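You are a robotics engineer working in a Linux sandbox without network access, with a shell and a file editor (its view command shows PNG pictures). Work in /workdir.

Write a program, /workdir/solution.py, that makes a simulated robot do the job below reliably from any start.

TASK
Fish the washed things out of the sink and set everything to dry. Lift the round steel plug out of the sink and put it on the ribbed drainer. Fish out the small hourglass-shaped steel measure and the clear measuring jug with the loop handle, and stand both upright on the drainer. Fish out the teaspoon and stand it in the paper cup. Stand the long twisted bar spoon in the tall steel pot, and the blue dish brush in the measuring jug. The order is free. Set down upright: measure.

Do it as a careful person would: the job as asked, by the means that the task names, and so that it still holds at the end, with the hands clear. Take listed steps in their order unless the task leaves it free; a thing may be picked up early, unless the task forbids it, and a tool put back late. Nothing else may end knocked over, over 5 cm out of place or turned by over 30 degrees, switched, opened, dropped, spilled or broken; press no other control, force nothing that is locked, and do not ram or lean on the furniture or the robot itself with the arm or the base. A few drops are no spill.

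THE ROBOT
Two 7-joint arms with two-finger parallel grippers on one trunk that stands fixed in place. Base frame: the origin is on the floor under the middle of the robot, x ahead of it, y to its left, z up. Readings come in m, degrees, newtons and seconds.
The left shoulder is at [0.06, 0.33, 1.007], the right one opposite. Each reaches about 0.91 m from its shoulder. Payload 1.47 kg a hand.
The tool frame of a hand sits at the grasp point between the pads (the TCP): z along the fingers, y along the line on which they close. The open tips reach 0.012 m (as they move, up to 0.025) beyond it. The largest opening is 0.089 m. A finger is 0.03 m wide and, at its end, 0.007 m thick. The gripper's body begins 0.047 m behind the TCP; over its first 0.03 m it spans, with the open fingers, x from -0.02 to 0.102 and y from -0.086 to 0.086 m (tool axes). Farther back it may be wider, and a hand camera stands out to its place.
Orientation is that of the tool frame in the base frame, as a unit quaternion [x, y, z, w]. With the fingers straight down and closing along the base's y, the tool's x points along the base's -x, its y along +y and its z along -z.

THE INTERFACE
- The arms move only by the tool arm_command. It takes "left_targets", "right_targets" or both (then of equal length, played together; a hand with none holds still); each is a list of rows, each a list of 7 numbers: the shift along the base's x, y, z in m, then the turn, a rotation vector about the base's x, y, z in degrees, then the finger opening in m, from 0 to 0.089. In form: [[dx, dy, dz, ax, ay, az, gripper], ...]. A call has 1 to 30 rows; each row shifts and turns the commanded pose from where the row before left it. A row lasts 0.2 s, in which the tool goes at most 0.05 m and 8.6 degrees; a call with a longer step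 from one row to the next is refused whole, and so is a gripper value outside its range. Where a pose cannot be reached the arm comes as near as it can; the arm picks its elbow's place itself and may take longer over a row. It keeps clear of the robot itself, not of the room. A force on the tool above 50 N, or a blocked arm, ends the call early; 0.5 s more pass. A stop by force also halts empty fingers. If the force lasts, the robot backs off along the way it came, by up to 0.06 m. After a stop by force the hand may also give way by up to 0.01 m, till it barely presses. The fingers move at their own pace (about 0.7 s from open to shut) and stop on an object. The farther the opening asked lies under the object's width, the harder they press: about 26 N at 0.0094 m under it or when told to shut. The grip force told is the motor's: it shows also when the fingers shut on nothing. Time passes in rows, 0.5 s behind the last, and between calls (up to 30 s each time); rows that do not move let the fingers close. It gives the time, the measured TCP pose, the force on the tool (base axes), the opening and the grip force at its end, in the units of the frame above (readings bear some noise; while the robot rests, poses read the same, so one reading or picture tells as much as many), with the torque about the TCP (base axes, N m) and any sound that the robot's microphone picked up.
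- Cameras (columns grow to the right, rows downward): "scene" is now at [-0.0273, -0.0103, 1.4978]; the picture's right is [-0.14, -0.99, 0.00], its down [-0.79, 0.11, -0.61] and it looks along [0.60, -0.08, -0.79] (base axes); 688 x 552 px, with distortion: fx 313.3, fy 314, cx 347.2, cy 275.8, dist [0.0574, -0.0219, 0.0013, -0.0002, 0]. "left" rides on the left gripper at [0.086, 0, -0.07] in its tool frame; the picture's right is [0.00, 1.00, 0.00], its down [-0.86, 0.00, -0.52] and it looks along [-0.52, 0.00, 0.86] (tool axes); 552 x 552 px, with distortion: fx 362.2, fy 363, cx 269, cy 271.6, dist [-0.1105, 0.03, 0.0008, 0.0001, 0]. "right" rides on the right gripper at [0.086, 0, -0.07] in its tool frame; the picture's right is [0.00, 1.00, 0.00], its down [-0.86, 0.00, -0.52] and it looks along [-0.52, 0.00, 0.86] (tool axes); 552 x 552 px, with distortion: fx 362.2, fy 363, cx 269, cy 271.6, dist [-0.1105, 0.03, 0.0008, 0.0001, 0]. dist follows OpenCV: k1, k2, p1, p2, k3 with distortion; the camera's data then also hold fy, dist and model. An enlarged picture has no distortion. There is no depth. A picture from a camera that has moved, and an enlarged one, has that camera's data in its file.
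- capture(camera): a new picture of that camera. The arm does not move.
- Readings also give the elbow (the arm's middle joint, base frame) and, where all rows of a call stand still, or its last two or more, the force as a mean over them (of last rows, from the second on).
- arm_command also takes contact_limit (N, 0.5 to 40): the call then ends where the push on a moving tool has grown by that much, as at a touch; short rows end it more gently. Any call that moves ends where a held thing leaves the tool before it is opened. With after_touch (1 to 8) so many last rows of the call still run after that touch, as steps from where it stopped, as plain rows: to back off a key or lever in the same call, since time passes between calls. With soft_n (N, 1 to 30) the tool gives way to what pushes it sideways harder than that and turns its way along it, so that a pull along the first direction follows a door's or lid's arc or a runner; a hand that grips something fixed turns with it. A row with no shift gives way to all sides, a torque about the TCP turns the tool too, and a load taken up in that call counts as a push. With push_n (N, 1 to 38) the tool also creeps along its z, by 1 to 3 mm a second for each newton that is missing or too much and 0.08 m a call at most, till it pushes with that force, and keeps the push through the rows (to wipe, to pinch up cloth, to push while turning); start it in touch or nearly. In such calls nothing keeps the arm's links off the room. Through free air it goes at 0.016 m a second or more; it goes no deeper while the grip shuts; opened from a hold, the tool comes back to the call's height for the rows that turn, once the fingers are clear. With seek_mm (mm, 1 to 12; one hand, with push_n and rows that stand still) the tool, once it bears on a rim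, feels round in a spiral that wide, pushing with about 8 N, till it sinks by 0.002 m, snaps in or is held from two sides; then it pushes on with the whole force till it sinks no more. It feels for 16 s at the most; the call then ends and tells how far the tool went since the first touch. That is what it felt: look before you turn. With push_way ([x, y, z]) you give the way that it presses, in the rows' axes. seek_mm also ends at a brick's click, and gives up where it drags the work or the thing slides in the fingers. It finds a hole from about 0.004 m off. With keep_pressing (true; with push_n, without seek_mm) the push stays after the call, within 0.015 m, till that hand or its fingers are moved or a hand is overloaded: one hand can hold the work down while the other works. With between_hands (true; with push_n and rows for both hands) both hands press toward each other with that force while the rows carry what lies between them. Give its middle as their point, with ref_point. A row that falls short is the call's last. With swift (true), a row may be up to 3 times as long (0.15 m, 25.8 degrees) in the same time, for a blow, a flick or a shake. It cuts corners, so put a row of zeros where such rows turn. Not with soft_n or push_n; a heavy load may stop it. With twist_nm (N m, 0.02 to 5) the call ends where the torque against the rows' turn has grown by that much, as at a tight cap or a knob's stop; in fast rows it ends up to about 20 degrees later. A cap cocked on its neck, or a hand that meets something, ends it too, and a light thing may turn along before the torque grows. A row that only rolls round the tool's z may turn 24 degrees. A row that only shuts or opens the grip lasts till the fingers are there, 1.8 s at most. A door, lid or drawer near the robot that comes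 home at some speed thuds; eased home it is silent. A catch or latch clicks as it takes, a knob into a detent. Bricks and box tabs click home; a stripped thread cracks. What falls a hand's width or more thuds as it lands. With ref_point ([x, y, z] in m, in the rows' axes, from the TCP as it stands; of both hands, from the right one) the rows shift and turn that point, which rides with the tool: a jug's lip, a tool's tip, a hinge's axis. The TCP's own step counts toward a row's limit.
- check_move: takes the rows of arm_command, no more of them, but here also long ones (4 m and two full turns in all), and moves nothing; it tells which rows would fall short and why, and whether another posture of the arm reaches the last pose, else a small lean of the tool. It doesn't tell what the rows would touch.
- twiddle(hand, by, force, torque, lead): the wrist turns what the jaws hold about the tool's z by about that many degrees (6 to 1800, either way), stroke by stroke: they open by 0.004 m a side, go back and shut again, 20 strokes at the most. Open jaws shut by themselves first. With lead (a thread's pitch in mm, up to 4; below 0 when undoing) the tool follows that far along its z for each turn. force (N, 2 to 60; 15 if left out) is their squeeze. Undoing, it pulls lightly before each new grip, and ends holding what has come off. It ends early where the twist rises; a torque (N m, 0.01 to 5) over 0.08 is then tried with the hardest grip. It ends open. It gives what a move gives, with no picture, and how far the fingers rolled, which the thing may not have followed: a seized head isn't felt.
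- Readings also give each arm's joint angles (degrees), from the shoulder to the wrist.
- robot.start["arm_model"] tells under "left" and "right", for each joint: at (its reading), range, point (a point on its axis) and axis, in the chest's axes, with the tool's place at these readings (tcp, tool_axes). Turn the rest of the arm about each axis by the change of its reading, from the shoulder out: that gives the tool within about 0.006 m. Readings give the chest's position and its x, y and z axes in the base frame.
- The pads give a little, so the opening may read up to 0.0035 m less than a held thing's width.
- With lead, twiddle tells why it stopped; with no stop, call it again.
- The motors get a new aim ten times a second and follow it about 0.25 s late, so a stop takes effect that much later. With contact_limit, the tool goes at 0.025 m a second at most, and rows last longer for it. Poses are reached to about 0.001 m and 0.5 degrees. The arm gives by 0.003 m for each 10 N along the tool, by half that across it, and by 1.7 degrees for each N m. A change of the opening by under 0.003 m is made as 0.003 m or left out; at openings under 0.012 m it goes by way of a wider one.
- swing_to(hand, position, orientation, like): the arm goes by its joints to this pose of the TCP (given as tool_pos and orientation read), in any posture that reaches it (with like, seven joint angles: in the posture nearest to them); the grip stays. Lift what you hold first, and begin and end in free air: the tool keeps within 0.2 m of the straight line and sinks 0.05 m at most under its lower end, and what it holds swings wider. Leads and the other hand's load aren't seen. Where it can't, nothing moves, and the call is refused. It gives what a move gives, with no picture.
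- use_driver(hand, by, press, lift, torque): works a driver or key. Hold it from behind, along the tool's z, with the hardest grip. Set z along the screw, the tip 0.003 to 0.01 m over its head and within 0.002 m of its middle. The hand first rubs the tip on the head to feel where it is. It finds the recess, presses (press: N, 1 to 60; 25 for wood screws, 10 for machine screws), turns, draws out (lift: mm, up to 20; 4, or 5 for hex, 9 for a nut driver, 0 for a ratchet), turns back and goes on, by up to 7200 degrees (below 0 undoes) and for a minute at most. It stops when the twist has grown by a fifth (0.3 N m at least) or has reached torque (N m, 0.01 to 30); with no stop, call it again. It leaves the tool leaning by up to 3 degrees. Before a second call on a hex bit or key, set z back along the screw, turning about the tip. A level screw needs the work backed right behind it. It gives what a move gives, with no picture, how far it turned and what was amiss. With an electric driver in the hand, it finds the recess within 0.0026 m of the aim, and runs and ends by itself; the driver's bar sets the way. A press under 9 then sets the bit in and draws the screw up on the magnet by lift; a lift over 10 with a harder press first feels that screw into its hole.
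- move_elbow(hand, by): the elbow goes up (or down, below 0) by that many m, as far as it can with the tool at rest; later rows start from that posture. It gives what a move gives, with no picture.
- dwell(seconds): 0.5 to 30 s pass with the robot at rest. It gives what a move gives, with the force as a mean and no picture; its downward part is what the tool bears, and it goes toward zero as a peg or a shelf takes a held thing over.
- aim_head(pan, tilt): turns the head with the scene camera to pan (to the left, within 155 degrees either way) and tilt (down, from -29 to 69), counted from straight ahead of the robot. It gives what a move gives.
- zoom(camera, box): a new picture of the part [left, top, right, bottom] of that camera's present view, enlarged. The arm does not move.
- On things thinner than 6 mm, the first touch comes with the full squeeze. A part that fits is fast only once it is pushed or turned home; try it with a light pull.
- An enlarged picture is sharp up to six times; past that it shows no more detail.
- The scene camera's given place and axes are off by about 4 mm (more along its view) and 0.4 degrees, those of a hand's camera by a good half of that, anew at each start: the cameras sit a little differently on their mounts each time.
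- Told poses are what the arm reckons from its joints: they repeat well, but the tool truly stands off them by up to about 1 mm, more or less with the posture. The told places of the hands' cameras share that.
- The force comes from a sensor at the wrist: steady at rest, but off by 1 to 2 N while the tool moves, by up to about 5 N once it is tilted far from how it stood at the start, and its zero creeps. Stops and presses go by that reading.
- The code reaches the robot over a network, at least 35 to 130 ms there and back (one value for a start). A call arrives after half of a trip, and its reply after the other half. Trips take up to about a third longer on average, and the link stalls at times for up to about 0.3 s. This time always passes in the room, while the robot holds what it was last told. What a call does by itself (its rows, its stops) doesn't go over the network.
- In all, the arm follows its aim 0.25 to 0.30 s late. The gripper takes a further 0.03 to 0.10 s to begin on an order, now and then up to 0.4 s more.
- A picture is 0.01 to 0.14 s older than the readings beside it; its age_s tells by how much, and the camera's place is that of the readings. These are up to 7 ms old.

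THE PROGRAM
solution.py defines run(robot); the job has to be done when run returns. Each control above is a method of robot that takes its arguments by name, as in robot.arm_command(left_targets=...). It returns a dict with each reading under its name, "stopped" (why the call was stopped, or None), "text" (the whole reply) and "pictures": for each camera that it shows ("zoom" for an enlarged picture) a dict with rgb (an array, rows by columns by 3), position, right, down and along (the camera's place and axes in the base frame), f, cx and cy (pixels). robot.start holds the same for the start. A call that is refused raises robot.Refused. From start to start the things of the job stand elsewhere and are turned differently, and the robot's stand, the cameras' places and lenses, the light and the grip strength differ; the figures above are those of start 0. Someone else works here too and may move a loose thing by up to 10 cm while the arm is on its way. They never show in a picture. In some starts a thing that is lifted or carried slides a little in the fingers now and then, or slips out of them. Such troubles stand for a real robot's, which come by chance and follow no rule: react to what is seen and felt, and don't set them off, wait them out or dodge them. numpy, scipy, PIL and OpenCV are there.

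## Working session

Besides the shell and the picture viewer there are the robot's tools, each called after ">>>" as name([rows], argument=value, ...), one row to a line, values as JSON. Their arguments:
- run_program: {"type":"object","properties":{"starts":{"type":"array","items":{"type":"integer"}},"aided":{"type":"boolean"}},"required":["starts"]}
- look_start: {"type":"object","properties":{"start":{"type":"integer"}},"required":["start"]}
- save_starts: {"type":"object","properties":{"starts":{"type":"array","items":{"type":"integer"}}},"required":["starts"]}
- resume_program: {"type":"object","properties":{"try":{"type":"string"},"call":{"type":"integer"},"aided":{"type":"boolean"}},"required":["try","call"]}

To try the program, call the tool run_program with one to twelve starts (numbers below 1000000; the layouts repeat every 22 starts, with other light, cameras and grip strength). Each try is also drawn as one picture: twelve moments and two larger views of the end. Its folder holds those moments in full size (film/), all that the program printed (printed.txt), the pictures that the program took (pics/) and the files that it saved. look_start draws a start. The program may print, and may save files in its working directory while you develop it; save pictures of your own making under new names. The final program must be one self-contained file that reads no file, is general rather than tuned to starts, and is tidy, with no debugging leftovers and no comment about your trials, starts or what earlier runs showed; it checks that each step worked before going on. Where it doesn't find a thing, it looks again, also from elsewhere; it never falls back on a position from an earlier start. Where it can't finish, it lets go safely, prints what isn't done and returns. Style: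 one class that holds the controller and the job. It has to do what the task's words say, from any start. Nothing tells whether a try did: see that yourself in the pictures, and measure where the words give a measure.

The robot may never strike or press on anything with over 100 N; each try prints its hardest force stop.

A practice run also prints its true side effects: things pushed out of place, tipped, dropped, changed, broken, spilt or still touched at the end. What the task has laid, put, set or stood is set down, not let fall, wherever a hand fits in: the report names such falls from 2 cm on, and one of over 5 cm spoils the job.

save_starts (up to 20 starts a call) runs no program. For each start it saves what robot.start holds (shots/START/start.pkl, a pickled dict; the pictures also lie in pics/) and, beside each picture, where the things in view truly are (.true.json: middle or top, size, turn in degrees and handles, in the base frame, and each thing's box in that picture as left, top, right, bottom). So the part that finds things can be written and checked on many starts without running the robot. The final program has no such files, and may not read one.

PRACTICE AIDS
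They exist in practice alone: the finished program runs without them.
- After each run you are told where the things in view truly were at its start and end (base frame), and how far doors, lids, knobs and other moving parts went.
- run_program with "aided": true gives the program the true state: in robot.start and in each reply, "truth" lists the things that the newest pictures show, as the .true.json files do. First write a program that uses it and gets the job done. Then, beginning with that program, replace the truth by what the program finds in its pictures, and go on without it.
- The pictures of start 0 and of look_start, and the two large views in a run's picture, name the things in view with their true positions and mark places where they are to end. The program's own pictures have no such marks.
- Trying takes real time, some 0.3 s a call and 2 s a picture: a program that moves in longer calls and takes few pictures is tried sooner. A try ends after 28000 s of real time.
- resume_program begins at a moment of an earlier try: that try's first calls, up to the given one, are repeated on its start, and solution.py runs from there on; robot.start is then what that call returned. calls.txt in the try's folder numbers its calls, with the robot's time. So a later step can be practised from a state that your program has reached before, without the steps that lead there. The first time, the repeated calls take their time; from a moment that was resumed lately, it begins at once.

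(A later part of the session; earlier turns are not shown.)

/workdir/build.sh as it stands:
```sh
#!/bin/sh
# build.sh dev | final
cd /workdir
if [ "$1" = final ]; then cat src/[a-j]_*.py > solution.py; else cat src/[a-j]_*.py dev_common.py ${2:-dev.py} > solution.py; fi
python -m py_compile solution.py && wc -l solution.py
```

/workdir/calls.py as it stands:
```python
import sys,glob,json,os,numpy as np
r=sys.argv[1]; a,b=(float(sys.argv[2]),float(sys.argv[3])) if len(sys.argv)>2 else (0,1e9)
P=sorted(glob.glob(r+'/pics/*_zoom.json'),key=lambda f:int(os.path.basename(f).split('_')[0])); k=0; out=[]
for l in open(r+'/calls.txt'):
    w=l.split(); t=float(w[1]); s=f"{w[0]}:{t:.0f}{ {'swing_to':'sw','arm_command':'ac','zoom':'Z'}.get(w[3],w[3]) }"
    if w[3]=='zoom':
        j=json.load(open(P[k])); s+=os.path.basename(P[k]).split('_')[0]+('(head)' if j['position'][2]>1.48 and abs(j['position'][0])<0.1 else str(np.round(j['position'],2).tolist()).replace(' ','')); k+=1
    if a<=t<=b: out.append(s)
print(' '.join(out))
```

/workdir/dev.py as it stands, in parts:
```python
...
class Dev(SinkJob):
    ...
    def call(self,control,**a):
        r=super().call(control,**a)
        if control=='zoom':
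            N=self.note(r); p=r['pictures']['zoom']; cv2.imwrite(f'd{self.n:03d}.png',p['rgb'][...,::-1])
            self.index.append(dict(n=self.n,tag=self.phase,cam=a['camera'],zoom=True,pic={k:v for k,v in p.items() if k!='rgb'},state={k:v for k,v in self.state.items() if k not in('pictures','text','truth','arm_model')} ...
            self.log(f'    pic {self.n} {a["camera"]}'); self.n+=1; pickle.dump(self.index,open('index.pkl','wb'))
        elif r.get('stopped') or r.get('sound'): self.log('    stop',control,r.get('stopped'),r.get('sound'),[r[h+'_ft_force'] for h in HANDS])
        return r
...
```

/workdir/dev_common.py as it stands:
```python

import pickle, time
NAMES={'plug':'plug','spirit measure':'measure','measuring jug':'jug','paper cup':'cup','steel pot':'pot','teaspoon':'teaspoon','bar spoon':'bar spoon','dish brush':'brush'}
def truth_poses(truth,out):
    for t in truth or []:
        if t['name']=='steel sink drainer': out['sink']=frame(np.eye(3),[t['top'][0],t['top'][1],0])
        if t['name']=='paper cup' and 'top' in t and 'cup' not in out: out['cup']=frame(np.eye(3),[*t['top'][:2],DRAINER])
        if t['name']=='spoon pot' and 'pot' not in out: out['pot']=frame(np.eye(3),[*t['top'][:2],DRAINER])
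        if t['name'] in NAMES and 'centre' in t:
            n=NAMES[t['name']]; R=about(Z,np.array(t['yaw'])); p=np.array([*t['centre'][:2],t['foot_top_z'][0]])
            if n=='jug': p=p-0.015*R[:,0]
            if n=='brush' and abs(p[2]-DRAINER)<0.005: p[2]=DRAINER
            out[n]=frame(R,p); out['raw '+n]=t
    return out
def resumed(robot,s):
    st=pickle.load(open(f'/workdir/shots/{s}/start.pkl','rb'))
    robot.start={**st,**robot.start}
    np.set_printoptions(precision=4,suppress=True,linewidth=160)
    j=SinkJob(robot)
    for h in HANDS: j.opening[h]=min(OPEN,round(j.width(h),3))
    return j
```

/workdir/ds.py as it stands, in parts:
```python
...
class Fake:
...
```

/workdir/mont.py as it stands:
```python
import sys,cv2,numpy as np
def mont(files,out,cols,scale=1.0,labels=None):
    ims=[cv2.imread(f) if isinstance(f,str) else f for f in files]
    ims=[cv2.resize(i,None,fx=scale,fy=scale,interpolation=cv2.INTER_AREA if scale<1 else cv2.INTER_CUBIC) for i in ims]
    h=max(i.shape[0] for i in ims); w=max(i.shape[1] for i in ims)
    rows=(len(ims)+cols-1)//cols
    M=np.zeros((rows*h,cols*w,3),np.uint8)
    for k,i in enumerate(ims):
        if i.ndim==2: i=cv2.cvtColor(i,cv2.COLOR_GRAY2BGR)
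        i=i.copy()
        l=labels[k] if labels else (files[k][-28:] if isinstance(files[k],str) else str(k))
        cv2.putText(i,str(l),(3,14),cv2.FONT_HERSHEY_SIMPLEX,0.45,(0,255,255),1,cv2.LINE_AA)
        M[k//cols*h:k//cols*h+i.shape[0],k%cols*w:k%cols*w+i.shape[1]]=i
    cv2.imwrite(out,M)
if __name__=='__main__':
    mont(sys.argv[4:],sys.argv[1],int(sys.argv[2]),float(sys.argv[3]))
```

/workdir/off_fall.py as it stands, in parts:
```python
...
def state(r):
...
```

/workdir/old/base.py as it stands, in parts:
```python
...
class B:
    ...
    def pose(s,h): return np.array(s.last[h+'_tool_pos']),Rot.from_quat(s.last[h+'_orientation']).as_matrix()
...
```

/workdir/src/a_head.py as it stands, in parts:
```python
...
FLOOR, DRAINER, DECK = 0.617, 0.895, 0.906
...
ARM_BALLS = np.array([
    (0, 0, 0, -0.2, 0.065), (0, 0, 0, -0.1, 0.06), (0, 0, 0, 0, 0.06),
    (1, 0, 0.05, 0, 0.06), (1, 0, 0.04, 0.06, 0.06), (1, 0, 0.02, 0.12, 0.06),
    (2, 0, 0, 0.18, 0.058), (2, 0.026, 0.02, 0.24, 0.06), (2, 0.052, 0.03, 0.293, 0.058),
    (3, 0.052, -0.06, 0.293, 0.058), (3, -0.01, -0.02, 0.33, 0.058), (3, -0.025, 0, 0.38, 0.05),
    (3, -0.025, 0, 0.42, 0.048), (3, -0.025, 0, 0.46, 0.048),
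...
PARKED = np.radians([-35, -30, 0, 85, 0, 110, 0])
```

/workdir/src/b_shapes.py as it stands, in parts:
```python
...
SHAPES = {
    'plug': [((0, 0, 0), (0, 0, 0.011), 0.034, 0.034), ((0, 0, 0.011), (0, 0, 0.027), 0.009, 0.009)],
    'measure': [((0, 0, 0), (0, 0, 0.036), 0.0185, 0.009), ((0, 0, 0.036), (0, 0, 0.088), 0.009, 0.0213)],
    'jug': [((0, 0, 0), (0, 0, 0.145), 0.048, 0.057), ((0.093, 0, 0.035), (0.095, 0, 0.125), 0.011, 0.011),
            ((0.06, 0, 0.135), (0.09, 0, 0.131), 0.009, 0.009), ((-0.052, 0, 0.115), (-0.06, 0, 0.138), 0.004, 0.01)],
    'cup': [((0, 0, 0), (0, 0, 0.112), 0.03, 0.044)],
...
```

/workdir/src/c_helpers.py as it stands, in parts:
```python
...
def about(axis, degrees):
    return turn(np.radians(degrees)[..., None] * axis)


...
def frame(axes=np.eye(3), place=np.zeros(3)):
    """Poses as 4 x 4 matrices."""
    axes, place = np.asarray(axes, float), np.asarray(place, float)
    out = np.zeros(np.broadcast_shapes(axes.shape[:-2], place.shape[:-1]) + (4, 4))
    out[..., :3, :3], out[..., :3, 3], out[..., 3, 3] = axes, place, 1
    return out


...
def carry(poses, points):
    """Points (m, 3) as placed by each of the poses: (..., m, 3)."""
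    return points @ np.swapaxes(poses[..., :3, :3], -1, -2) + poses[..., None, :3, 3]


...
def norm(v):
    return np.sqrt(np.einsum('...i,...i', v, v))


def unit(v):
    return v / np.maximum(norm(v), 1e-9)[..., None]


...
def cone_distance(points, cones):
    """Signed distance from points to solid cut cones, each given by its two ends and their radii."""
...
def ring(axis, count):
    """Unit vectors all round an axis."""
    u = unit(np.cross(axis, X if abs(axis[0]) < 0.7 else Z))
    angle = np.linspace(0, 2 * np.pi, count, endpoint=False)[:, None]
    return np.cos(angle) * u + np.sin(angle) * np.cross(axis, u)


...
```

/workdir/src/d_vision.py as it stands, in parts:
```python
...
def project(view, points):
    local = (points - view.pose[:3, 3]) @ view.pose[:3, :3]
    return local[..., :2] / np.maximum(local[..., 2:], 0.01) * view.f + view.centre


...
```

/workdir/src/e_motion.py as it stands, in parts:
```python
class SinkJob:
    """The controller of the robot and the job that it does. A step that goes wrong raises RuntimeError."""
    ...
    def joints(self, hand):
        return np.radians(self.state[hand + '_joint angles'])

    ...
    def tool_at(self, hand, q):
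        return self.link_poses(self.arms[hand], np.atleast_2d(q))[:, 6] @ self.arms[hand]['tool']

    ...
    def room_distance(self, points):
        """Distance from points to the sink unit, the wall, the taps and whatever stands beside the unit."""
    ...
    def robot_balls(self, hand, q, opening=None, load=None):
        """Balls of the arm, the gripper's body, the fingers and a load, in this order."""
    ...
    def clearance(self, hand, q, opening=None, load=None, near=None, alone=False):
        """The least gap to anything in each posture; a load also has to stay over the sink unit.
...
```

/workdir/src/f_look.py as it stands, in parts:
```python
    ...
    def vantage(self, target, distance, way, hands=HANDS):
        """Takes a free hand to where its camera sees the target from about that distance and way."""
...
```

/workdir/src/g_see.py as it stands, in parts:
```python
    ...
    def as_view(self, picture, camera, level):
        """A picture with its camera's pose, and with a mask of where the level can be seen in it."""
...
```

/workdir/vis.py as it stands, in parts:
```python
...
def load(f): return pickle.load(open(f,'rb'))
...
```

```bash
cd /workdir && diff <(head -1681 runs/030_start125/solution.py) solution.py; grep -l "fell short" runs/*/printed.txt; for s in 145 148; do echo; python calls.py runs/031_start$s 0 330; done; sed -n 221p runs/031_start142/calls.txt
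```

```text
runs/020_start60/printed.txt
runs/020_start63/printed.txt
runs/028_start104/printed.txt
runs/031_start142/printed.txt
runs/031_start145/printed.txt
runs/031_start147/printed.txt
runs/031_start148/printed.txt

1:4sw 2:7sw 3:8aim_head 4:8Z005(head) 5:9Z006(head) 6:11sw 7:11Z008[0.5,-0.15,1.09] 8:13sw 9:14Z011[0.5,-0.45,1.09] 10:15sw 11:15Z013(head) 12:17sw 13:17Z015[0.38,0.37,1.36] 14:19sw 15:19Z018[0.38,0.07,1.36] 16:31sw 17:32ac 18:35sw 19:36sw 20:38sw 21:38Z026[0.55,-0.45,0.93] 22:38Z027(head) 23:40ac 24:40Z029[0.55,-0.47,0.88] 25:40Z030(head) 26:42dwell 27:44ac 28:47ac 29:49sw 30:49Z037(head) 31:51ac 32:53sw 33:54sw 34:54Z042[0.51,-0.15,1.09] 35:56sw 36:56Z044[0.51,-0.46,1.09] 37:59sw 38:59Z047(head) 39:60sw 40:60Z049[0.39,0.37,1.36] 41:62sw 42:62Z051[0.39,0.07,1.36] 43:73sw 44:74ac 45:78sw 46:81sw 47:82sw 48:83sw 49:83Z060[0.52,-0.27,0.87] 50:83Z061(head) 51:85ac 52:85Z064[0.53,-0.29,0.82] 53:85Z065(head) 54:87ac 55:88ac 56:90ac 57:91ac 58:106sw 59:108sw 60:110sw 61:113sw 62:114sw 63:115sw 64:116sw 65:116Z081[0.58,0.05,1.12] 66:117Z082(head) 67:118sw 68:118Z084[0.58,0.06,1.12] 69:118Z085(head) 70:119ac 71:122ac 72:123ac 73:125ac 74:126ac 75:128ac 76:128Z094[0.58,0.04,1.13] 77:128Z095(head) 78:134sw 79:136sw 80:138ac 81:140sw 82:142sw 83:143sw 84:143Z104[0.31,-0.24,0.86] 85:143Z105(head) 86:146ac 87:146Z107[0.31,-0.24,0.8] 88:146Z108(head) 89:148ac 90:150ac 91:152ac 92:153ac 93:157sw 94:159sw 95:161sw 96:161Z118[0.64,0.32,1.11] 97:161Z119(head) 98:163ac 99:166ac 100:167ac 101:169ac 102:170ac 103:172ac 104:172Z127[0.64,0.32,1.12] 105:172Z128(head) 106:178sw 107:179ac 108:182sw 109:183sw 110:184sw 111:184Z135[0.57,-0.3,0.82] 112:184Z136(head) 113:187ac 114:187Z138[0.57,-0.3,0.76] 115:187Z139(head) 116:190ac 117:191ac 118:193ac 119:195ac 120:199sw 121:201sw 122:203sw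 123:204sw 124:207sw 125:207sw 126:208Z152[0.4,0.32,1.06] 127:208Z153(head) 128:209ac 129:212ac 130:213ac 131:215ac 132:216ac 133:218ac 134:219dwell 135:220ac 136:222sw 137:224sw 138:226sw 139:227ac 140:231sw 141:231Z169[0.25,0.37,1.09] 142:231Z170(head) 143:233ac 144:233Z172[0.24,0.37,1.04] 145:233Z173(head) 146:235ac 147:237ac 148:238ac 149:239ac 150:242sw 151:244sw 152:244Z181[0.64,0.19,1.38] 153:244Z182(head) 154:246ac 155:252ac 156:254ac 157:256ac 158:258ac 159:260ac 160:260Z190[0.61,0.13,1.24] 161:260Z191(head) 162:262ac 163:265sw 164:266sw 165:266Z196[0.37,0.0,1.02] 166:266Z197(head) 167:268ac 168:269Z199[0.37,0.03,0.97] 169:269Z200(head) 170:271ac 171:273ac 172:274ac 173:276ac 174:277ac 175:279sw 176:280sw 177:281sw 178:281Z210[0.56,0.04,1.35] 179:281Z211(head) 180:283sw 181:283Z213[0.56,0.05,1.35] 182:283Z214(head) 183:284ac 184:290ac 185:292ac 186:294ac 187:295ac 188:297ac 189:297Z222[0.51,0.08,1.26] 190:298Z223(head) 191:307sw 192:308sw 193:310ac 194:311sw 195:313sw 196:313Z229[0.36,-0.25,0.74] 197:313Z230(head) 198:314dwell 199:315ac 200:317ac 201:320sw 202:321sw 203:321Z237(head) 204:323ac 205:324sw 206:326sw 207:326Z241[0.51,-0.15,1.09] 208:329sw 209:329Z243[0.51,-0.45,1.09]

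1:4sw 2:7sw 3:8aim_head 4:8Z005(head) 5:9Z006(head) 6:10sw 7:12sw 8:12Z009[0.65,-0.15,1.09] 9:14sw 10:14Z012[0.65,-0.46,1.09] 11:17sw 12:17Z014(head) 13:19sw 14:19Z016[0.53,0.37,1.36] 15:22sw 16:22Z019[0.53,0.07,1.36] 17:37sw 18:39ac 19:41sw 20:43sw 21:43Z026[0.62,-0.24,0.83] 22:43Z027(head) 23:46ac 24:46Z029[0.62,-0.23,0.78] 25:46Z030(head) 26:48ac 27:50ac 28:52ac 29:53ac 30:56sw 31:57sw 32:57Z039[0.63,-0.05,1.08] 33:58Z040(head) 34:59ac 35:61ac 36:62ac 37:65ac 38:66ac 39:68ac 40:68Z049[0.63,-0.07,1.09] 41:68Z050(head) 42:72sw 43:74sw 44:77ac 45:79sw 46:79Z056[0.37,0.39,1.02] 47:79Z057(head) 48:80ac 49:81Z060[0.37,0.37,0.97] 50:81Z061(head) 51:83ac 52:84ac 53:86ac 54:88ac 55:89ac 56:90ac 57:92ac 58:94sw 59:95sw 60:96sw 61:96Z074[0.55,0.1,1.35] 62:97Z075(head) 63:98ac 64:104ac 65:106ac 66:108ac 67:110ac 68:112ac 69:112Z085[0.5,0.13,1.26] 70:112Z086(head) 71:115sw 72:116sw 73:118ac 74:120sw 75:122sw 76:123sw 77:124sw 78:124Z096[0.72,-0.22,0.79] 79:124Z097(head) 80:126ac 81:126Z099[0.71,-0.23,0.74] 82:126Z100(head) 83:128ac 84:130ac 85:131ac 86:133ac 87:136sw 88:138sw 89:140sw 90:142sw 91:143sw 92:143Z112[0.37,0.22,1.04] 93:143Z113(head) 94:149ac 95:152ac 96:153ac 97:154ac 98:155ac 99:157ac 100:158dwell 101:160ac 102:165ac 103:169sw 104:171sw 105:174sw 106:176sw 107:177sw 108:177Z131[0.7,-0.48,0.91] 109:177Z132(head) 110:179ac 111:179Z135[0.7,-0.48,0.85] 112:179Z136(head) 113:182ac 114:183ac 115:184ac 116:186ac 117:191sw 118:193sw 119:193Z144[0.73,-0.13,0.88] 120:193Z145(head) 121:199sw 122:199Z147[0.76,-0.19,0.89] 123:200Z148(head) 124:202ac 125:204ac 126:205ac 127:208ac 128:209ac 129:211ac 130:211Z156[0.76,-0.19,0.9] 131:211Z157(head) 132:215sw 133:216sw 134:218sw 135:219ac 136:221sw 137:222sw 138:224sw 139:224Z166[0.58,-0.25,0.91] 140:224Z167(head) 141:227ac 142:227Z170[0.58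,-0.25,0.85] 143:227Z171(head) 144:229ac 145:231ac 146:232ac 147:234ac 148:237sw 149:238sw 150:240sw 151:241sw 152:241Z181[0.67,0.28,1.15] 153:242Z182(head) 154:243ac 155:246sw 156:247sw 157:249sw 158:250sw 159:250Z188[0.47,0.23,1.21] 160:252sw 161:254sw 162:256sw 163:258sw 164:258Z194[0.68,0.28,1.16] 165:258Z195(head) 166:259ac 167:262ac 168:264ac 169:266ac 170:267ac 171:270ac 172:270Z203[0.67,0.28,1.17] 173:270Z204(head) 174:273ac 175:275sw 176:276sw 177:276Z208[0.47,0.24,1.06] 178:277Z209(head) 179:282dwell 180:283ac 181:285ac 182:288sw 183:288Z215(head) 184:291sw 185:292sw 186:292Z218[0.65,-0.15,1.09] 187:294sw 188:294Z220[0.65,-0.45,1.09] 189:297sw 190:297Z223(head) 191:299ac 192:301sw 193:301Z226[0.54,0.37,1.36] 194:302sw 195:302Z228[0.54,0.07,1.36] 196:315ac 197:318sw 198:319sw 199:319Z233[0.46,0.23,1.06] 200:319Z234(head) 201:321ac 202:321Z236[0.47,0.24,1.0] 203:321Z237(head) 204:324ac 205:325ac 206:326ac 207:328ac 208:329dwell
221 363.6 s arm_command
```

```bash
cd /workdir && cat > solution.py <<'EOF'
def run(robot):
    print(robot.start['text'][:1800])
    print({k: v for k, v in robot.start.items() if 'joint' in k})
EOF
```

```text
(no output)
```

>>> resume_program(try="031_start142", call=221, aided=true)

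```text
start 142: the program ran to its end; ended at 357 s after 0 calls; force stops 0; side effects: jigger is still touched; picture: runs/032_start142/film.png
truly, at the start (base frame, m): plug middle [0.657, -0.19, 0.63], turned 126.0 degrees; steel sink drainer top [0.631, 0.32, 0.895], turned -90.0 degrees; spirit measure middle [0.775, -0.024, 0.661], turned 0.0 degrees; bar spoon middle [0.477, 0.172, 0.9], turned 148.0 degrees; spoon pot top [0.683, 0.215, 0.899], turned 166.0 degrees; teaspoon middle [0.508, -0.062, 0.624], turned -45.0 degrees; paper cup top [0.528, 0.521, 0.9], turned 165.0 degrees; measuring jug middle [0.486, -0.268, 0.689], turned 96.0 degrees; dish brush middle [0.736, 0.467, 0.915], turned -5.0 degrees; jug top [0.488, -0.283, 0.621], turned 96.0 degrees; steel pot middle [0.683, 0.215, 0.96], turned 166.0 degrees; paper cup middle [0.528, 0.521, 0.951], turned 165.0 degrees
truly, at the end (base frame, m): plug middle [0.78, 0.397, 0.908], turned 155.0 degrees; steel sink drainer top [0.631, 0.32, 0.895], turned -90.0 degrees; spirit measure middle [0.458, 0.167, 0.939], turned 59.0 degrees; bar spoon middle [0.713, 0.234, 1.025], turned -150.0 degrees; spoon pot top [0.683, 0.215, 0.899], turned 166.0 degrees; teaspoon middle [0.655, -0.076, 0.624], turned 30.0 degrees; paper cup top [0.528, 0.521, 0.9], turned 165.0 degrees; measuring jug middle [0.497, 0.332, 0.967], turned 126.0 degrees; dish brush middle [0.526, 0.284, 1.007], turned 128.0 degrees; jug top [0.506, 0.321, 0.899], turned 126.0 degrees; steel pot middle [0.683, 0.215, 0.96], turned 166.0 degrees
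truly, parts that move: steel sink cold tap head turns from 0 (shut) to 85 (open) degrees: 0 at the start, 0 to 0 on the way, 0 at the end
time_s: 356.6
left_tool_pos: [0.6237, -0.099, 0.6608]
left_orientation: [0.932, 0.248, 0.255, -0.063]
left_ft_force: [0.3, 0.0, 0.2]
left_moment: [-0.02, 0.03, 0.01]
left_grip_width: 0.0316
left_grasp_force: 0.0
left_joint angles: [31.6, 73.7, 23.8, 59.5, -66.8, 56.4, 109.9]
left_elbow: [0.2999, 0.157, 1.0428]
right_tool_pos: [0.2826, -0.4868, 1.3283]
right_orientation: [0.946, -0.296, 0.125, 0.039]
right_ft_force: [-0.3, 1.0, -0.1]
right_moment: [-0.14, -0.06, -0.03]
right_grip_width: 0.026
right_grasp_force: 0.0
right_joint angles: [-33.9, -30.0, -0.5, 85.0, -0.4, 109.9, 0.3]
right_elbow: [-0.0241, -0.2741, 1.2869]
left joints allow a turn about the tool's z of: [280.0, -70.0]
the left forearm leant on something, up to 31 N
chest position: [-0.0006, -0.0003, 1.0069]
chest axes: [[1.0, 0.0, 0.0006], [0.0, 1.0, 0.0003], [-0.0006, -0.0003, 1.0]]
head pan, tilt: [-5.1, 50.0]
hardest press of base, trunk or arm so far: 31 N
{'left_joint angles': [31.6, 73.7, 23.8, 59.5, -66.8, 56.4, 109.9], 'right_joint angles': [-33.9, -30.0, -0.5, 85.0, -0.4, 109.9, 0.3], "left joints allow a turn about the tool's z of": [280.0, -70.0]}
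```

>>> resume_program(try="031_start147", call=74, aided=true)

```text
start 147: the program ran to its end; ended at 121 s after 0 calls; force stops 0; side effects: none; picture: runs/033_start147/film.png
truly, at the start (base frame, m): plug middle [0.627, -0.301, 0.63], turned -134.0 degrees; spirit measure middle [0.723, -0.33, 0.661], turned 70.0 degrees; bar spoon middle [0.414, 0.204, 0.899], turned -92.0 degrees; teaspoon middle [0.472, -0.214, 0.624], turned -137.0 degrees; measuring jug middle [0.7, -0.452, 0.689], turned 177.0 degrees; dish brush middle [0.689, 0.413, 0.915], turned -4.0 degrees; jug top [0.714, -0.453, 0.621], turned 177.0 degrees; paper cup middle [0.501, 0.231, 0.951], turned -95.0 degrees; steel pot middle [0.627, 0.228, 0.96], turned -50.0 degrees
truly, at the end (base frame, m): plug middle [0.627, -0.301, 0.63], turned -134.0 degrees; spirit measure middle [0.723, -0.33, 0.661], turned 70.0 degrees; bar spoon middle [0.414, 0.204, 0.899], turned -92.0 degrees; teaspoon middle [0.472, -0.214, 0.624], turned -137.0 degrees; paper cup top [0.501, 0.231, 0.9], turned -95.0 degrees; measuring jug middle [0.62, 0.095, 0.967], turned -7.0 degrees; dish brush middle [0.689, 0.413, 0.915], turned -4.0 degrees; jug top [0.605, 0.097, 0.899], turned -7.0 degrees; steel pot middle [0.627, 0.228, 0.96], turned -50.0 degrees; paper cup middle [0.501, 0.231, 0.951], turned -95.0 degrees
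truly, parts that move: steel sink hot tap head turns from 0 (shut) to 85 (open) degrees: 0 at the start, 0 to 0 on the way, 0 at the end
time_s: 121.0
left_tool_pos: [0.2842, 0.4857, 1.328]
left_orientation: [0.946, 0.296, 0.124, -0.039]
left_ft_force: [0.0, -0.1, -0.4]
left_moment: [0.04, 0.0, 0.02]
left_grip_width: 0.0889
left_grasp_force: 0.1
left_joint angles: [-34.1, -29.9, -0.3, 84.9, -0.2, 110.0, 0.3]
left_elbow: [-0.0231, 0.274, 1.2871]
right_tool_pos: [0.5897, 0.0381, 1.0888]
right_orientation: [0.171, 0.985, 0.036, -0.008]
right_ft_force: [-0.4, 0.2, 0.3]
right_moment: [-0.05, -0.04, 0.01]
right_grip_width: 0.022
right_grasp_force: 0.1
right_joint angles: [32.7, 54.1, 4.3, 14.9, 0.1, 108.9, -125.0]
right_elbow: [0.2829, -0.1821, 1.1371]
right hand out of reach, approached as far as the arm can: row 7 (row 7: the arm is stretched; short by 0.011 m and 0.0 degrees)
right joints allow a turn about the tool's z of: [300.0, -50.0]
chest position: [0.0002, 0.0, 1.0068]
chest axes: [[1.0, 0.0, 0.0], [0.0, 1.0, 0.0], [0.0, 0.0, 1.0]]
head pan, tilt: [-5.0, 50.1]
{'left_joint angles': [-34.1, -29.9, -0.3, 84.9, -0.2, 110.0, 0.3], 'right_joint angles': [32.7, 54.1, 4.3, 14.9, 0.1, 108.9, -125.0], "right joints allow a turn about the tool's z of": [300.0, -50.0]}
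```

>>> resume_program(try="031_start148", call=99, aided=true)

```text
start 148: the program ran to its end; ended at 157 s after 0 calls; force stops 0; side effects: none; picture: runs/034_start148/film.png
truly, at the start (base frame, m): plug middle [0.619, -0.283, 0.63], turned -105.0 degrees; steel sink drainer top [0.631, 0.22, 0.895], turned -90.0 degrees; spirit measure middle [0.617, -0.122, 0.661], turned 46.0 degrees; bar spoon middle [0.381, 0.195, 0.899], turned -88.0 degrees; spoon pot top [0.492, 0.135, 0.899], turned -152.0 degrees; teaspoon middle [0.499, -0.326, 0.624], turned -44.0 degrees; paper cup top [0.724, 0.167, 0.9], turned -10.0 degrees; measuring jug middle [0.755, -0.373, 0.689], turned 95.0 degrees; dish brush middle [0.591, 0.388, 0.915], turned 50.0 degrees; jug top [0.756, -0.388, 0.621], turned 95.0 degrees; steel pot middle [0.492, 0.135, 0.96], turned -152.0 degrees; paper cup middle [0.724, 0.167, 0.951], turned -10.0 degrees
truly, at the end (base frame, m): plug middle [0.453, 0.27, 0.908], turned 74.0 degrees; steel sink drainer top [0.631, 0.22, 0.895], turned -90.0 degrees; spirit measure middle [0.63, 0.044, 0.939], turned 50.0 degrees; bar spoon middle [0.525, 0.12, 1.025], turned 150.0 degrees; teaspoon middle [0.499, -0.326, 0.624], turned -44.0 degrees; paper cup top [0.724, 0.167, 0.9], turned -10.0 degrees; measuring jug middle [0.755, -0.373, 0.689], turned 95.0 degrees; dish brush middle [0.591, 0.388, 0.915], turned 50.0 degrees; jug top [0.756, -0.388, 0.621], turned 95.0 degrees; steel pot middle [0.492, 0.135, 0.96], turned -152.0 degrees; paper cup middle [0.724, 0.167, 0.951], turned -10.0 degrees
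truly, parts that move: steel sink hot tap head turns from 0 (shut) to 85 (open) degrees: 0 at the start, 0 to 0 on the way, 0 at the end
time_s: 156.7
left_tool_pos: [0.2829, 0.4865, 1.328]
left_orientation: [0.946, 0.297, 0.125, -0.038]
left_ft_force: [-0.4, 0.0, 0.1]
left_moment: [0.0, -0.05, -0.01]
left_grip_width: 0.0229
left_grasp_force: 0.0
left_joint angles: [-34.1, -30.0, -0.5, 85.0, -0.2, 110.0, 0.2]
left_elbow: [-0.024, 0.2742, 1.2871]
right_tool_pos: [0.4569, 0.2714, 0.9596]
right_orientation: [-0.254, 0.965, 0.013, 0.058]
right_ft_force: [-0.7, 0.0, 0.0]
right_moment: [-0.04, -0.08, 0.0]
right_grip_width: 0.036
right_grasp_force: 0.0
right_joint angles: [52.5, 63.0, 24.6, 24.2, -25.8, 89.2, -147.2]
right_elbow: [0.2148, -0.0919, 1.0982]
right hand out of reach, approached as far as the arm can: row 3 (row 3: the arm is stretched; short by 0.009 m and 0.0 degrees)
right joints allow a turn about the tool's z of: [330.0, -30.0]
chest position: [-0.0, -0.0, 1.0071]
chest axes: [[1.0, 0.0, 0.0], [0.0, 1.0, 0.0], [0.0, 0.0, 1.0]]
head pan, tilt: [-4.9, 50.0]
{'left_joint angles': [-34.1, -30.0, -0.5, 85.0, -0.2, 110.0, 0.2], 'right_joint angles': [52.5, 63.0, 24.6, 24.2, -25.8, 89.2, -147.2], "right joints allow a turn about the tool's z of": [330.0, -30.0]}
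```

```bash
cd /workdir && ./build.sh final
```

```text
1681 solution.py
```

```bash
cd /workdir; cat ds.py | head -40; ls shots | tr '\n' ' '; ls runs/032_start142 runs/032_start142/film; grep -rl "leant" runs/*/log.txt runs/*/printed.txt | head
```

```text
import sys,json,pickle,time,glob,os
os.environ['OMP_NUM_THREADS']='1'; os.environ['OPENBLAS_NUM_THREADS']='1'
exec(''.join(open(f).read() for f in sorted(glob.glob('/workdir/src/[a-j]_*.py')))+open('/workdir/dev_common.py').read())
cv2.setNumThreads(1)
np.set_printoptions(precision=3,suppress=True,linewidth=170)
class Fake:
    class Refused(Exception): pass
    def __init__(s,st): s.start=st
def runs(): return sorted(os.path.dirname(f) for f in glob.glob('/workdir/runs/01[0-4]*/index.pkl'))
def index(r):
    I=pickle.load(open(r+'/index.pkl','rb'))
    for d in I: d['run']=r
    return I
def pic(d,und=True):
    p=dict(d['pic']); p['rgb']=cv2.imread(f"{d['run']}/d{d['n']:03d}.png")[...,::-1].copy()
    if und and p.get('dist') is not None:
        K=np.array([[p['f'],0,p['cx']],[0,p['fy'],p['cy']],[0,0,1]]); K2=K.copy(); K2[0,0]=K2[1,1]=p['f']*(0.97 if p['dist'][0]<0 else 1.03)
        m=cv2.initUndistortRectifyMap(K,np.array(p['dist']),None,K2,p['rgb'].shape[1::-1],cv2.CV_32FC1)
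        p['rgb']=cv2.remap(p['rgb'],*m,cv2.INTER_CUBIC,borderMode=cv2.BORDER_REPLICATE); p['f']=K2[0,0]; del p['dist'],p['fy']
    return p
def show(im,f='v/a.png'): cv2.imwrite('/workdir/'+f,np.clip(im[...,::-1] if im.ndim==3 else im,0,255).astype(np.uint8))
def start_of(r):
    s=int(r.split('start')[-1]); f=r+'/start.pkl'
    return pickle.load(open(f if os.path.exists(f) else f'/workdir/shots/{s if s<26 else s%22}/start.pkl','rb'))
def newjob(r): return SinkJob(Fake(start_of(r)))
def view(j,d,level):
    j.state={**j.state,**d['state']}; v=j.as_view(pic(d),d['cam'],level); v.d=d; return v
def pts(v,E,P):
    p=carry(P,E[:,:3]); t=E[:,3:6]@P[:3,:3].T; s=unit(p-v.pose[:3,3]); fa=(t*s).sum(1,keepdims=True); sq=np.sqrt(np.maximum(1-fa**2,1e-4))
    k=np.clip(E[:,7:8]*fa/sq,-1,1); o=(np.cross(t,s)*np.sign(E[:,6:7])*np.sqrt(1-k*k)+(s-t*fa)*k)/sq; p=p+o*np.abs(E[:,6:7]); t=t+o*E[:,7:8]
    return project(v,p-0.001*t),project(v,p+0.001*t)
def overlay(v,items,size=440,crop=True,pad=1.15):
    A=[pts(v,np.vstack(E) if isinstance(E,list) else E,P) for E,P in items]; a=np.vstack([x[0] for x in A]); b=np.vstack([x[1] for x in A])
    lo,hi=a.min(0),a.max(0); m=(lo+hi)/2; h=(hi-lo).max()/2*pad+4
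    if not crop: m=np.array(v.rgb.shape[1::-1])/2; h=m.max()
    s=size/2/h; im=cv2.warpAffine((v.rgb*(0.7+0.3*v.seen[...,None])).astype(np.uint8),np.array([[s,0,size/2-s*m[0]],[0,s,size/2-s*m[1]]]),(size,size),flags=cv2.INTER_CUBIC)
    for k,(a,b) in enumerate(A):
      for x,y in zip((a-m)*s+size/2,(b-m)*s+size/2):
        if np.abs(x).max()<5000: cv2.line(im,tuple((x*16).astype(int).tolist()),tuple((y*16).astype(int).tolist()),((0,255,0),(255,0,255))[k%2 if len(A)==2 else 0],1,cv2.LINE_AA,4)
    return im
0 1 10 11 12 13 14 15 16 17 18 19 2 20 21 22 23 24 25 3 4 5 6 7 8 9 90 95 runs/032_start142:
calls.txt
film
film.png
printed.txt
solution.py

runs/032_start142/film:
00_0s.png
01_18s.png
02_54s.png
03_70s.png
04_88s.png
05_111s.png
06_139s.png
07_179s.png
08_213s.png
09_254s.png
10_318s.png
11_357s.png
runs/032_start142/printed.txt
```

>>> save_starts(starts=[142,145,147,148])

```text
shots/142: start.pkl, pics/000_scene.true.json, pics/000_right.true.json, pics/000_left.true.json
shots/145: start.pkl, pics/000_scene.true.json, pics/000_right.true.json, pics/000_left.true.json
shots/147: start.pkl, pics/000_scene.true.json, pics/000_right.true.json, pics/000_left.true.json
shots/148: start.pkl, pics/000_scene.true.json, pics/000_right.true.json, pics/000_left.true.json
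```

```bash
cd /workdir && cat > /tmp/t1.py <<'EOF'
exec(open('/workdir/ds.py').read())
j=SinkJob(Fake(pickle.load(open('shots/142/start.pkl','rb'))))
j.sink=frame(np.eye(3),[0.631,0.32,0])
j.things={'measure':frame(np.eye(3),[0.458,0.167,0.895])}
j.state=dict(j.state); j.state['right_joint angles']=np.degrees(PARKED)
q=np.radians([[31.6, 73.7, 23.8, 59.5, -66.8, 56.4, 109.9]])
print(j.tool_at('left',q)[0,:3,3])
P,R=j.robot_balls('left',q,0.032)
d=cone_distance(P[0]-j.things['measure'][:3,3],SHAPES['measure'])-R
for i in range(4,24): print(i,ARM_BALLS[i],P[0,i],'meas %.3f room %.3f'%(d[i],j.room_distance(P[0,i])-R[i]))
print(j.clearance('left',q,0.032,near='teaspoon'))
EOF
python /tmp/t1.py; python mont.py v/a.png 2 1 runs/032_start142/film/11_357s.png runs/031_start142/pics/257_zoom.png runs/031_start142/pics/253_zoom.png runs/031_start142/pics/256_zoom.png
```

```text
[ 0.624 -0.099  0.661]
4 [1.   0.   0.04 0.06 0.06] [0.088 0.266 1.024] meas 0.304 room 0.202
5 [1.   0.   0.02 0.12 0.06] [0.148 0.252 1.041] meas 0.246 room 0.160
6 [2.    0.    0.    0.18  0.058] [0.207 0.239 1.058] meas 0.193 room 0.132
7 [2.    0.026 0.02  0.24  0.06 ] [0.245 0.182 1.059] meas 0.147 room 0.112
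8 [2.    0.052 0.03  0.293 0.058] [0.283 0.136 1.055] meas 0.115 room 0.096
9 [ 3.     0.052 -0.06   0.293  0.058] [0.335 0.201 1.02 ] meas 0.055 room 0.056
10 [ 3.    -0.01  -0.02   0.33   0.058] [0.371 0.135 1.056] meas 0.044 room 0.092
11 [ 3.    -0.025  0.     0.38   0.05 ] [0.391 0.085 1.043] meas 0.054 room 0.087
12 [ 3.    -0.025  0.     0.42   0.048] [0.408 0.058 1.018] meas 0.057 room 0.064
13 [ 3.    -0.025  0.     0.46   0.048] [0.425 0.031 0.994] meas 0.071 room 0.042
14 [ 4.    -0.025 -0.008  0.495  0.046] [0.446 0.009 0.976] meas 0.093 room 0.035
15 [ 4.    -0.025 -0.035  0.535  0.045] [ 0.487 -0.015  0.965] meas 0.122 room 0.042
16 [ 4.    -0.025 -0.048  0.585  0.043] [ 0.519 -0.047  0.94 ] meas 0.168 room 0.059
17 [ 4.    -0.025 -0.052  0.636  0.044] [ 0.544 -0.081  0.911] meas 0.204 room 0.085
18 [ 5.    -0.025  0.     0.636  0.046] [ 0.499 -0.086  0.886] meas 0.192 room 0.080
19 [ 5.    -0.025  0.038  0.636  0.046] [ 0.466 -0.09   0.868] meas 0.194 room 0.047
20 [ 5.    -0.063  0.015  0.645  0.048] [ 0.498 -0.122  0.865] meas 0.227 room 0.077
21 [ 5.    -0.101  0.     0.625  0.046] [ 0.51  -0.162  0.883] meas 0.268 room 0.091
22 [ 5.    -0.101  0.     0.66   0.043] [ 0.526 -0.153  0.853] meas 0.268 room 0.109
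23 [ 5.    -0.101  0.     0.695  0.043] [ 0.541 -0.144  0.822] meas 0.269 room 0.124
[0.035]
```

View /workdir/v/a.png

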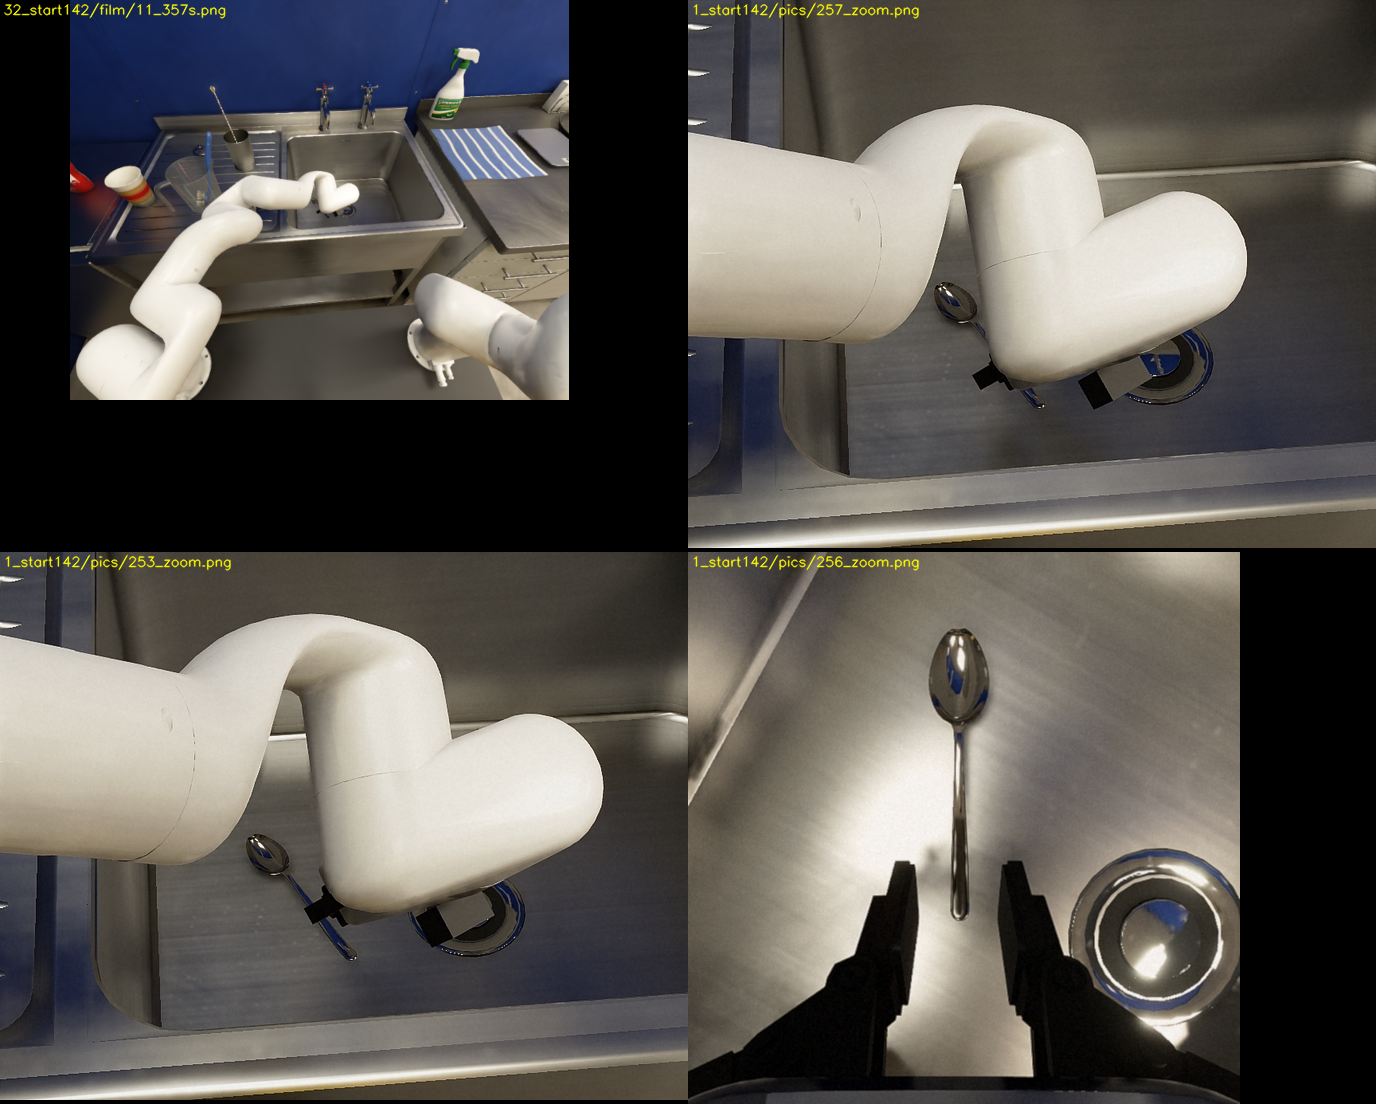

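```bash
cd /workdir && cat > e12.py <<'EOF'
def run(robot):
    j=resumed(robot,142)
    j.sink=frame(np.eye(3),[0.631,0.32,0])
    j.things={'measure':frame(np.eye(3),[0.458,0.167,0.895]),'jug':frame(about(Z,np.array(126.)),[0.506,0.321,0.895]),'pot':frame(np.eye(3),[0.683,0.215,0.895]),'bar spoon':frame(about(Y,np.array(90.)),[0.713,0.234,1.025])}
    out=[]
    def shot(cam,box):
        r=j.call('zoom',camera=cam,box=box); p=r['pictures']['zoom']; out.append((p,{k:v for k,v in j.state.items() if k not in('pictures','truth','arm_model')}))
    print(sorted(robot.start.keys()))
    shot('scene',[0,0,688,552]); shot('scene',[130,190,330,350])
    j.load['left']=('plug',frame())
    for way in ((0.6,-0.6,0.6),(0.1,-0.5,1),(-1,-0.8,0.25),(1,-0.3,0.8)):
        h=j.vantage(np.array([0.43,0.16,1.0]),0.38,way,['right'])
        print(way,h)
        if h: shot('right',[0,0,552,552])
    print(j.state['text'][-400:])
    pickle.dump(out,open('out.pkl','wb'))
EOF
./build.sh dev e12.py
```

```text
1718 solution.py
```

>>> resume_program(try="031_start142", call=221, aided=true)

```text
start 142: the program ran to its end; ended at 386 s after 15 calls; force stops 0; side effects: jigger is still touched; picture: runs/036_start142/film.png
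truly, at the start (base frame, m): plug middle [0.657, -0.19, 0.63], turned 126.0 degrees; steel sink drainer top [0.631, 0.32, 0.895], turned -90.0 degrees; spirit measure middle [0.775, -0.024, 0.661], turned 0.0 degrees; bar spoon middle [0.477, 0.172, 0.9], turned 148.0 degrees; spoon pot top [0.683, 0.215, 0.899], turned 166.0 degrees; teaspoon middle [0.508, -0.062, 0.624], turned -45.0 degrees; paper cup top [0.528, 0.521, 0.9], turned 165.0 degrees; measuring jug middle [0.486, -0.268, 0.689], turned 96.0 degrees; dish brush middle [0.736, 0.467, 0.915], turned -5.0 degrees; jug top [0.488, -0.283, 0.621], turned 96.0 degrees; steel pot middle [0.683, 0.215, 0.96], turned 166.0 degrees; paper cup middle [0.528, 0.521, 0.951], turned 165.0 degrees
truly, at the end (base frame, m): plug middle [0.78, 0.397, 0.908], turned 155.0 degrees; spirit measure middle [0.46, 0.169, 0.939], turned 58.0 degrees; bar spoon middle [0.713, 0.234, 1.025], turned -150.0 degrees; spoon pot top [0.683, 0.215, 0.899], turned 166.0 degrees; teaspoon middle [0.655, -0.076, 0.624], turned 30.0 degrees; paper cup top [0.528, 0.521, 0.9], turned 165.0 degrees; measuring jug middle [0.497, 0.332, 0.967], turned 126.0 degrees; dish brush middle [0.526, 0.284, 1.007], turned 128.0 degrees; jug top [0.506, 0.321, 0.899], turned 126.0 degrees; steel pot middle [0.683, 0.215, 0.96], turned 166.0 degrees; steel sink cold tap head middle [0.896, -0.293, 1.073], turned to 0.0 degrees (shut 0.0, open 85.0)
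truly, parts that move: steel sink cold tap head turns from 0 (shut) to 85 (open) degrees: 0 at the start, 0 to 0 on the way, 0 at the end; steel sink hot tap head turns from 0 (shut) to 85 (open) degrees: 0 at the start, 0 to 0 on the way, 0 at the end
['arm_model', 'chest axes', 'chest position', 'hardest press of base, trunk or arm so far', 'head pan, tilt', "left joints allow a turn about the tool's z of", 'left_elbow', 'left_ft_force', 'left_grasp_force', 'left_grip_width', 'left_joint angles', 'left_moment', 'left_orientation', 'left_tool_pos', 'pictures', 'right_elbow', 'right_ft_force', 'right_grasp_force', 'right_grip_width', 'right_joint angles', 'right_moment', 'right_orientation', 'right_tool_pos', 'stopped', 'text', 'the left forearm leant on something, up to 31 N', 'time_s', 'truth']
(0.6, -0.6, 0.6) right
(0.1, -0.5, 1) right
(-1, -0.8, 0.25) right
(1, -0.3, 0.8) right
0.90 times; it has an f, cx and cy of its own
```

```bash
cd /workdir && ./build.sh final; ls runs/035*
```

```text
1681 solution.py
ls: cannot access 'runs/035*': No such file or directory
```

```bash
cd /workdir && cat > /tmp/t2.py <<'EOF'
exec(open('/workdir/ds.py').read())
from mont import mont
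j=SinkJob(Fake(pickle.load(open('shots/142/start.pkl','rb'))))
j.sink=frame(np.eye(3),[0.631,0.32,0])
ims=[]
for p,st in pickle.load(open('runs/036_start142/out.pkl','rb')):
    j.state={**j.state,**st}; v=j.as_view(p,'scene',DRAINER)
    P,R=j.robot_balls('left',j.joints('left'),0.032); im=v.rgb[...,::-1].copy()
    loc=carry(np.linalg.inv(v.pose),P[0])
    for i in range(6,18):
        a=unit(P[0,i]-v.pose[:3,3]); d=norm(P[0,i]-v.pose[:3,3]); r=R[i]
        c=P[0,i]-a*r*r/d+ring(a,40)*r*np.sqrt(1-r*r/d/d)
        if loc[i,2]>0.1: cv2.polylines(im,[project(v,c).astype(np.int32)],True,(0,0,255) if ARM_BALLS[i,0]==3 else (0,200,0),1,cv2.LINE_AA)
    ims.append(im); print(j.state['left_joint angles'],j.state.get('hardest press of base, trunk or arm so far'))
mont(ims,'v/a.png',3,0.9)
EOF
PYTHONPATH=. python /tmp/t2.py
```

```text
Traceback (most recent call last):
  File "/tmp/t2.py", line 1, in <module>
    exec(open('/workdir/ds.py').read())
    ~~~~^^^^^^^^^^^^^^^^^^^^^^^^^^^^^^^
  File "<string>", line 3, in <module>
  File "<string>", line 12, in <module>
ModuleNotFoundError: No module named 'cv2'
```

View /workdir/v/a.png

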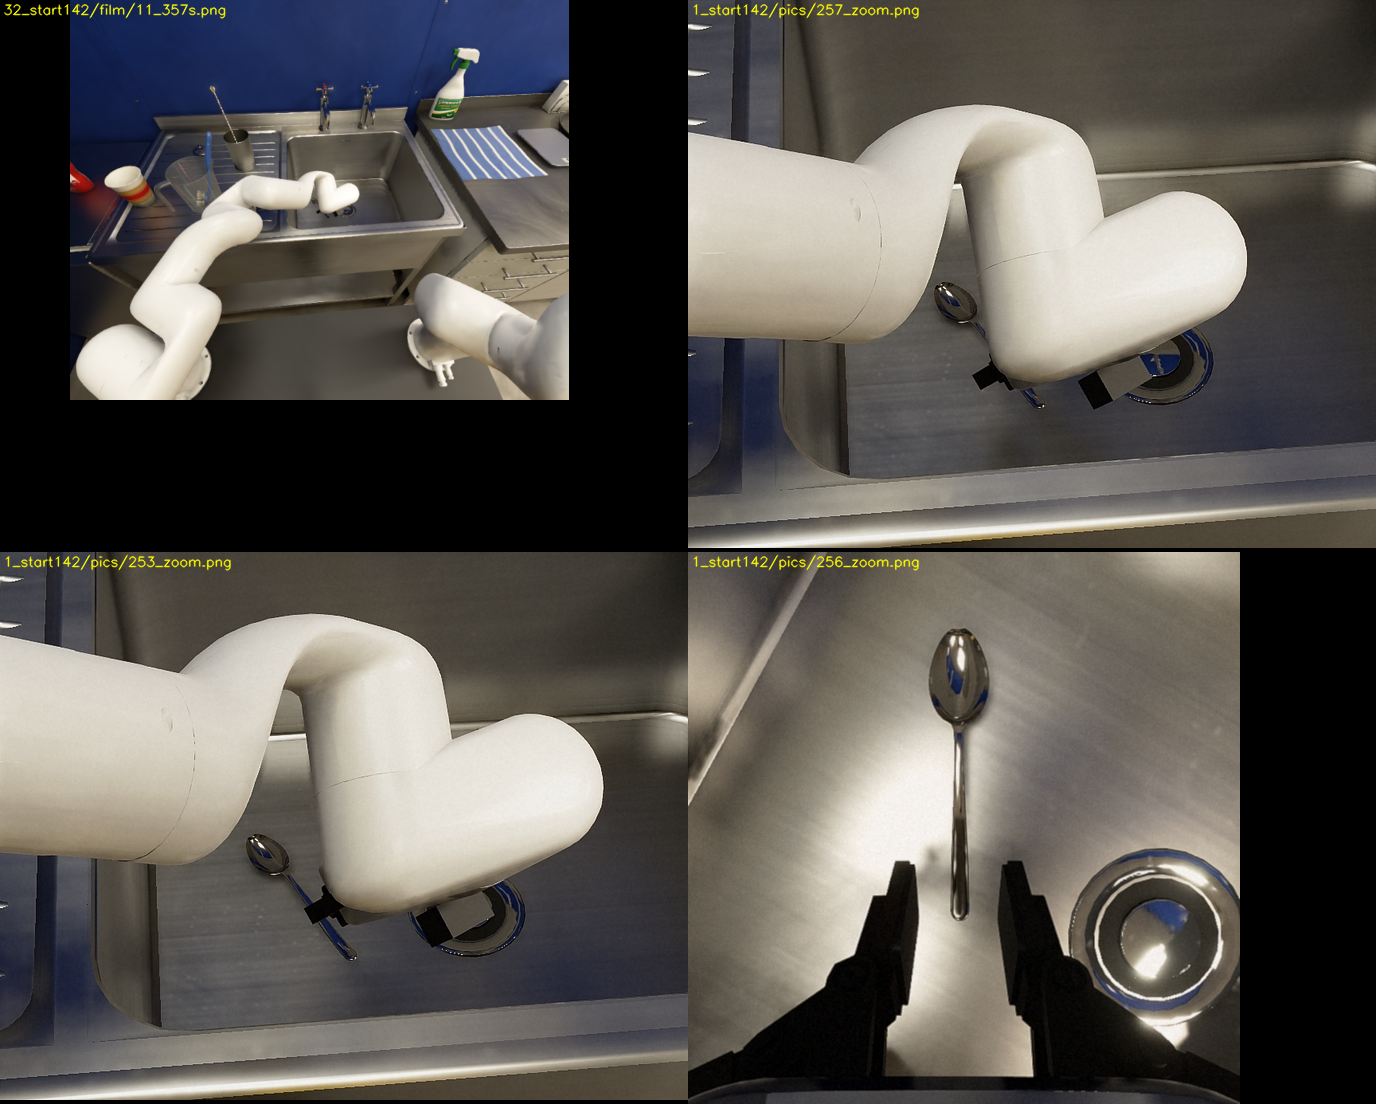

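```bash
cd /workdir && sed -i '1i import sys; sys.path.append("/workdir")' /tmp/t2.py && python /tmp/t2.py
```

```text
[31.6, 73.7, 23.8, 59.5, -66.8, 56.4, 109.9] 31 N
[31.6, 73.7, 23.8, 59.5, -66.8, 56.4, 109.9] 31 N
[31.7, 73.8, 23.7, 59.2, -66.8, 56.4, 109.9] 31 N
[31.6, 73.8, 23.7, 59.4, -66.8, 56.3, 109.9] 31 N
[31.6, 73.8, 23.7, 59.4, -66.8, 56.3, 109.9] 31 N
[31.6, 73.8, 23.7, 59.4, -66.8, 56.3, 109.9] 31 N
```

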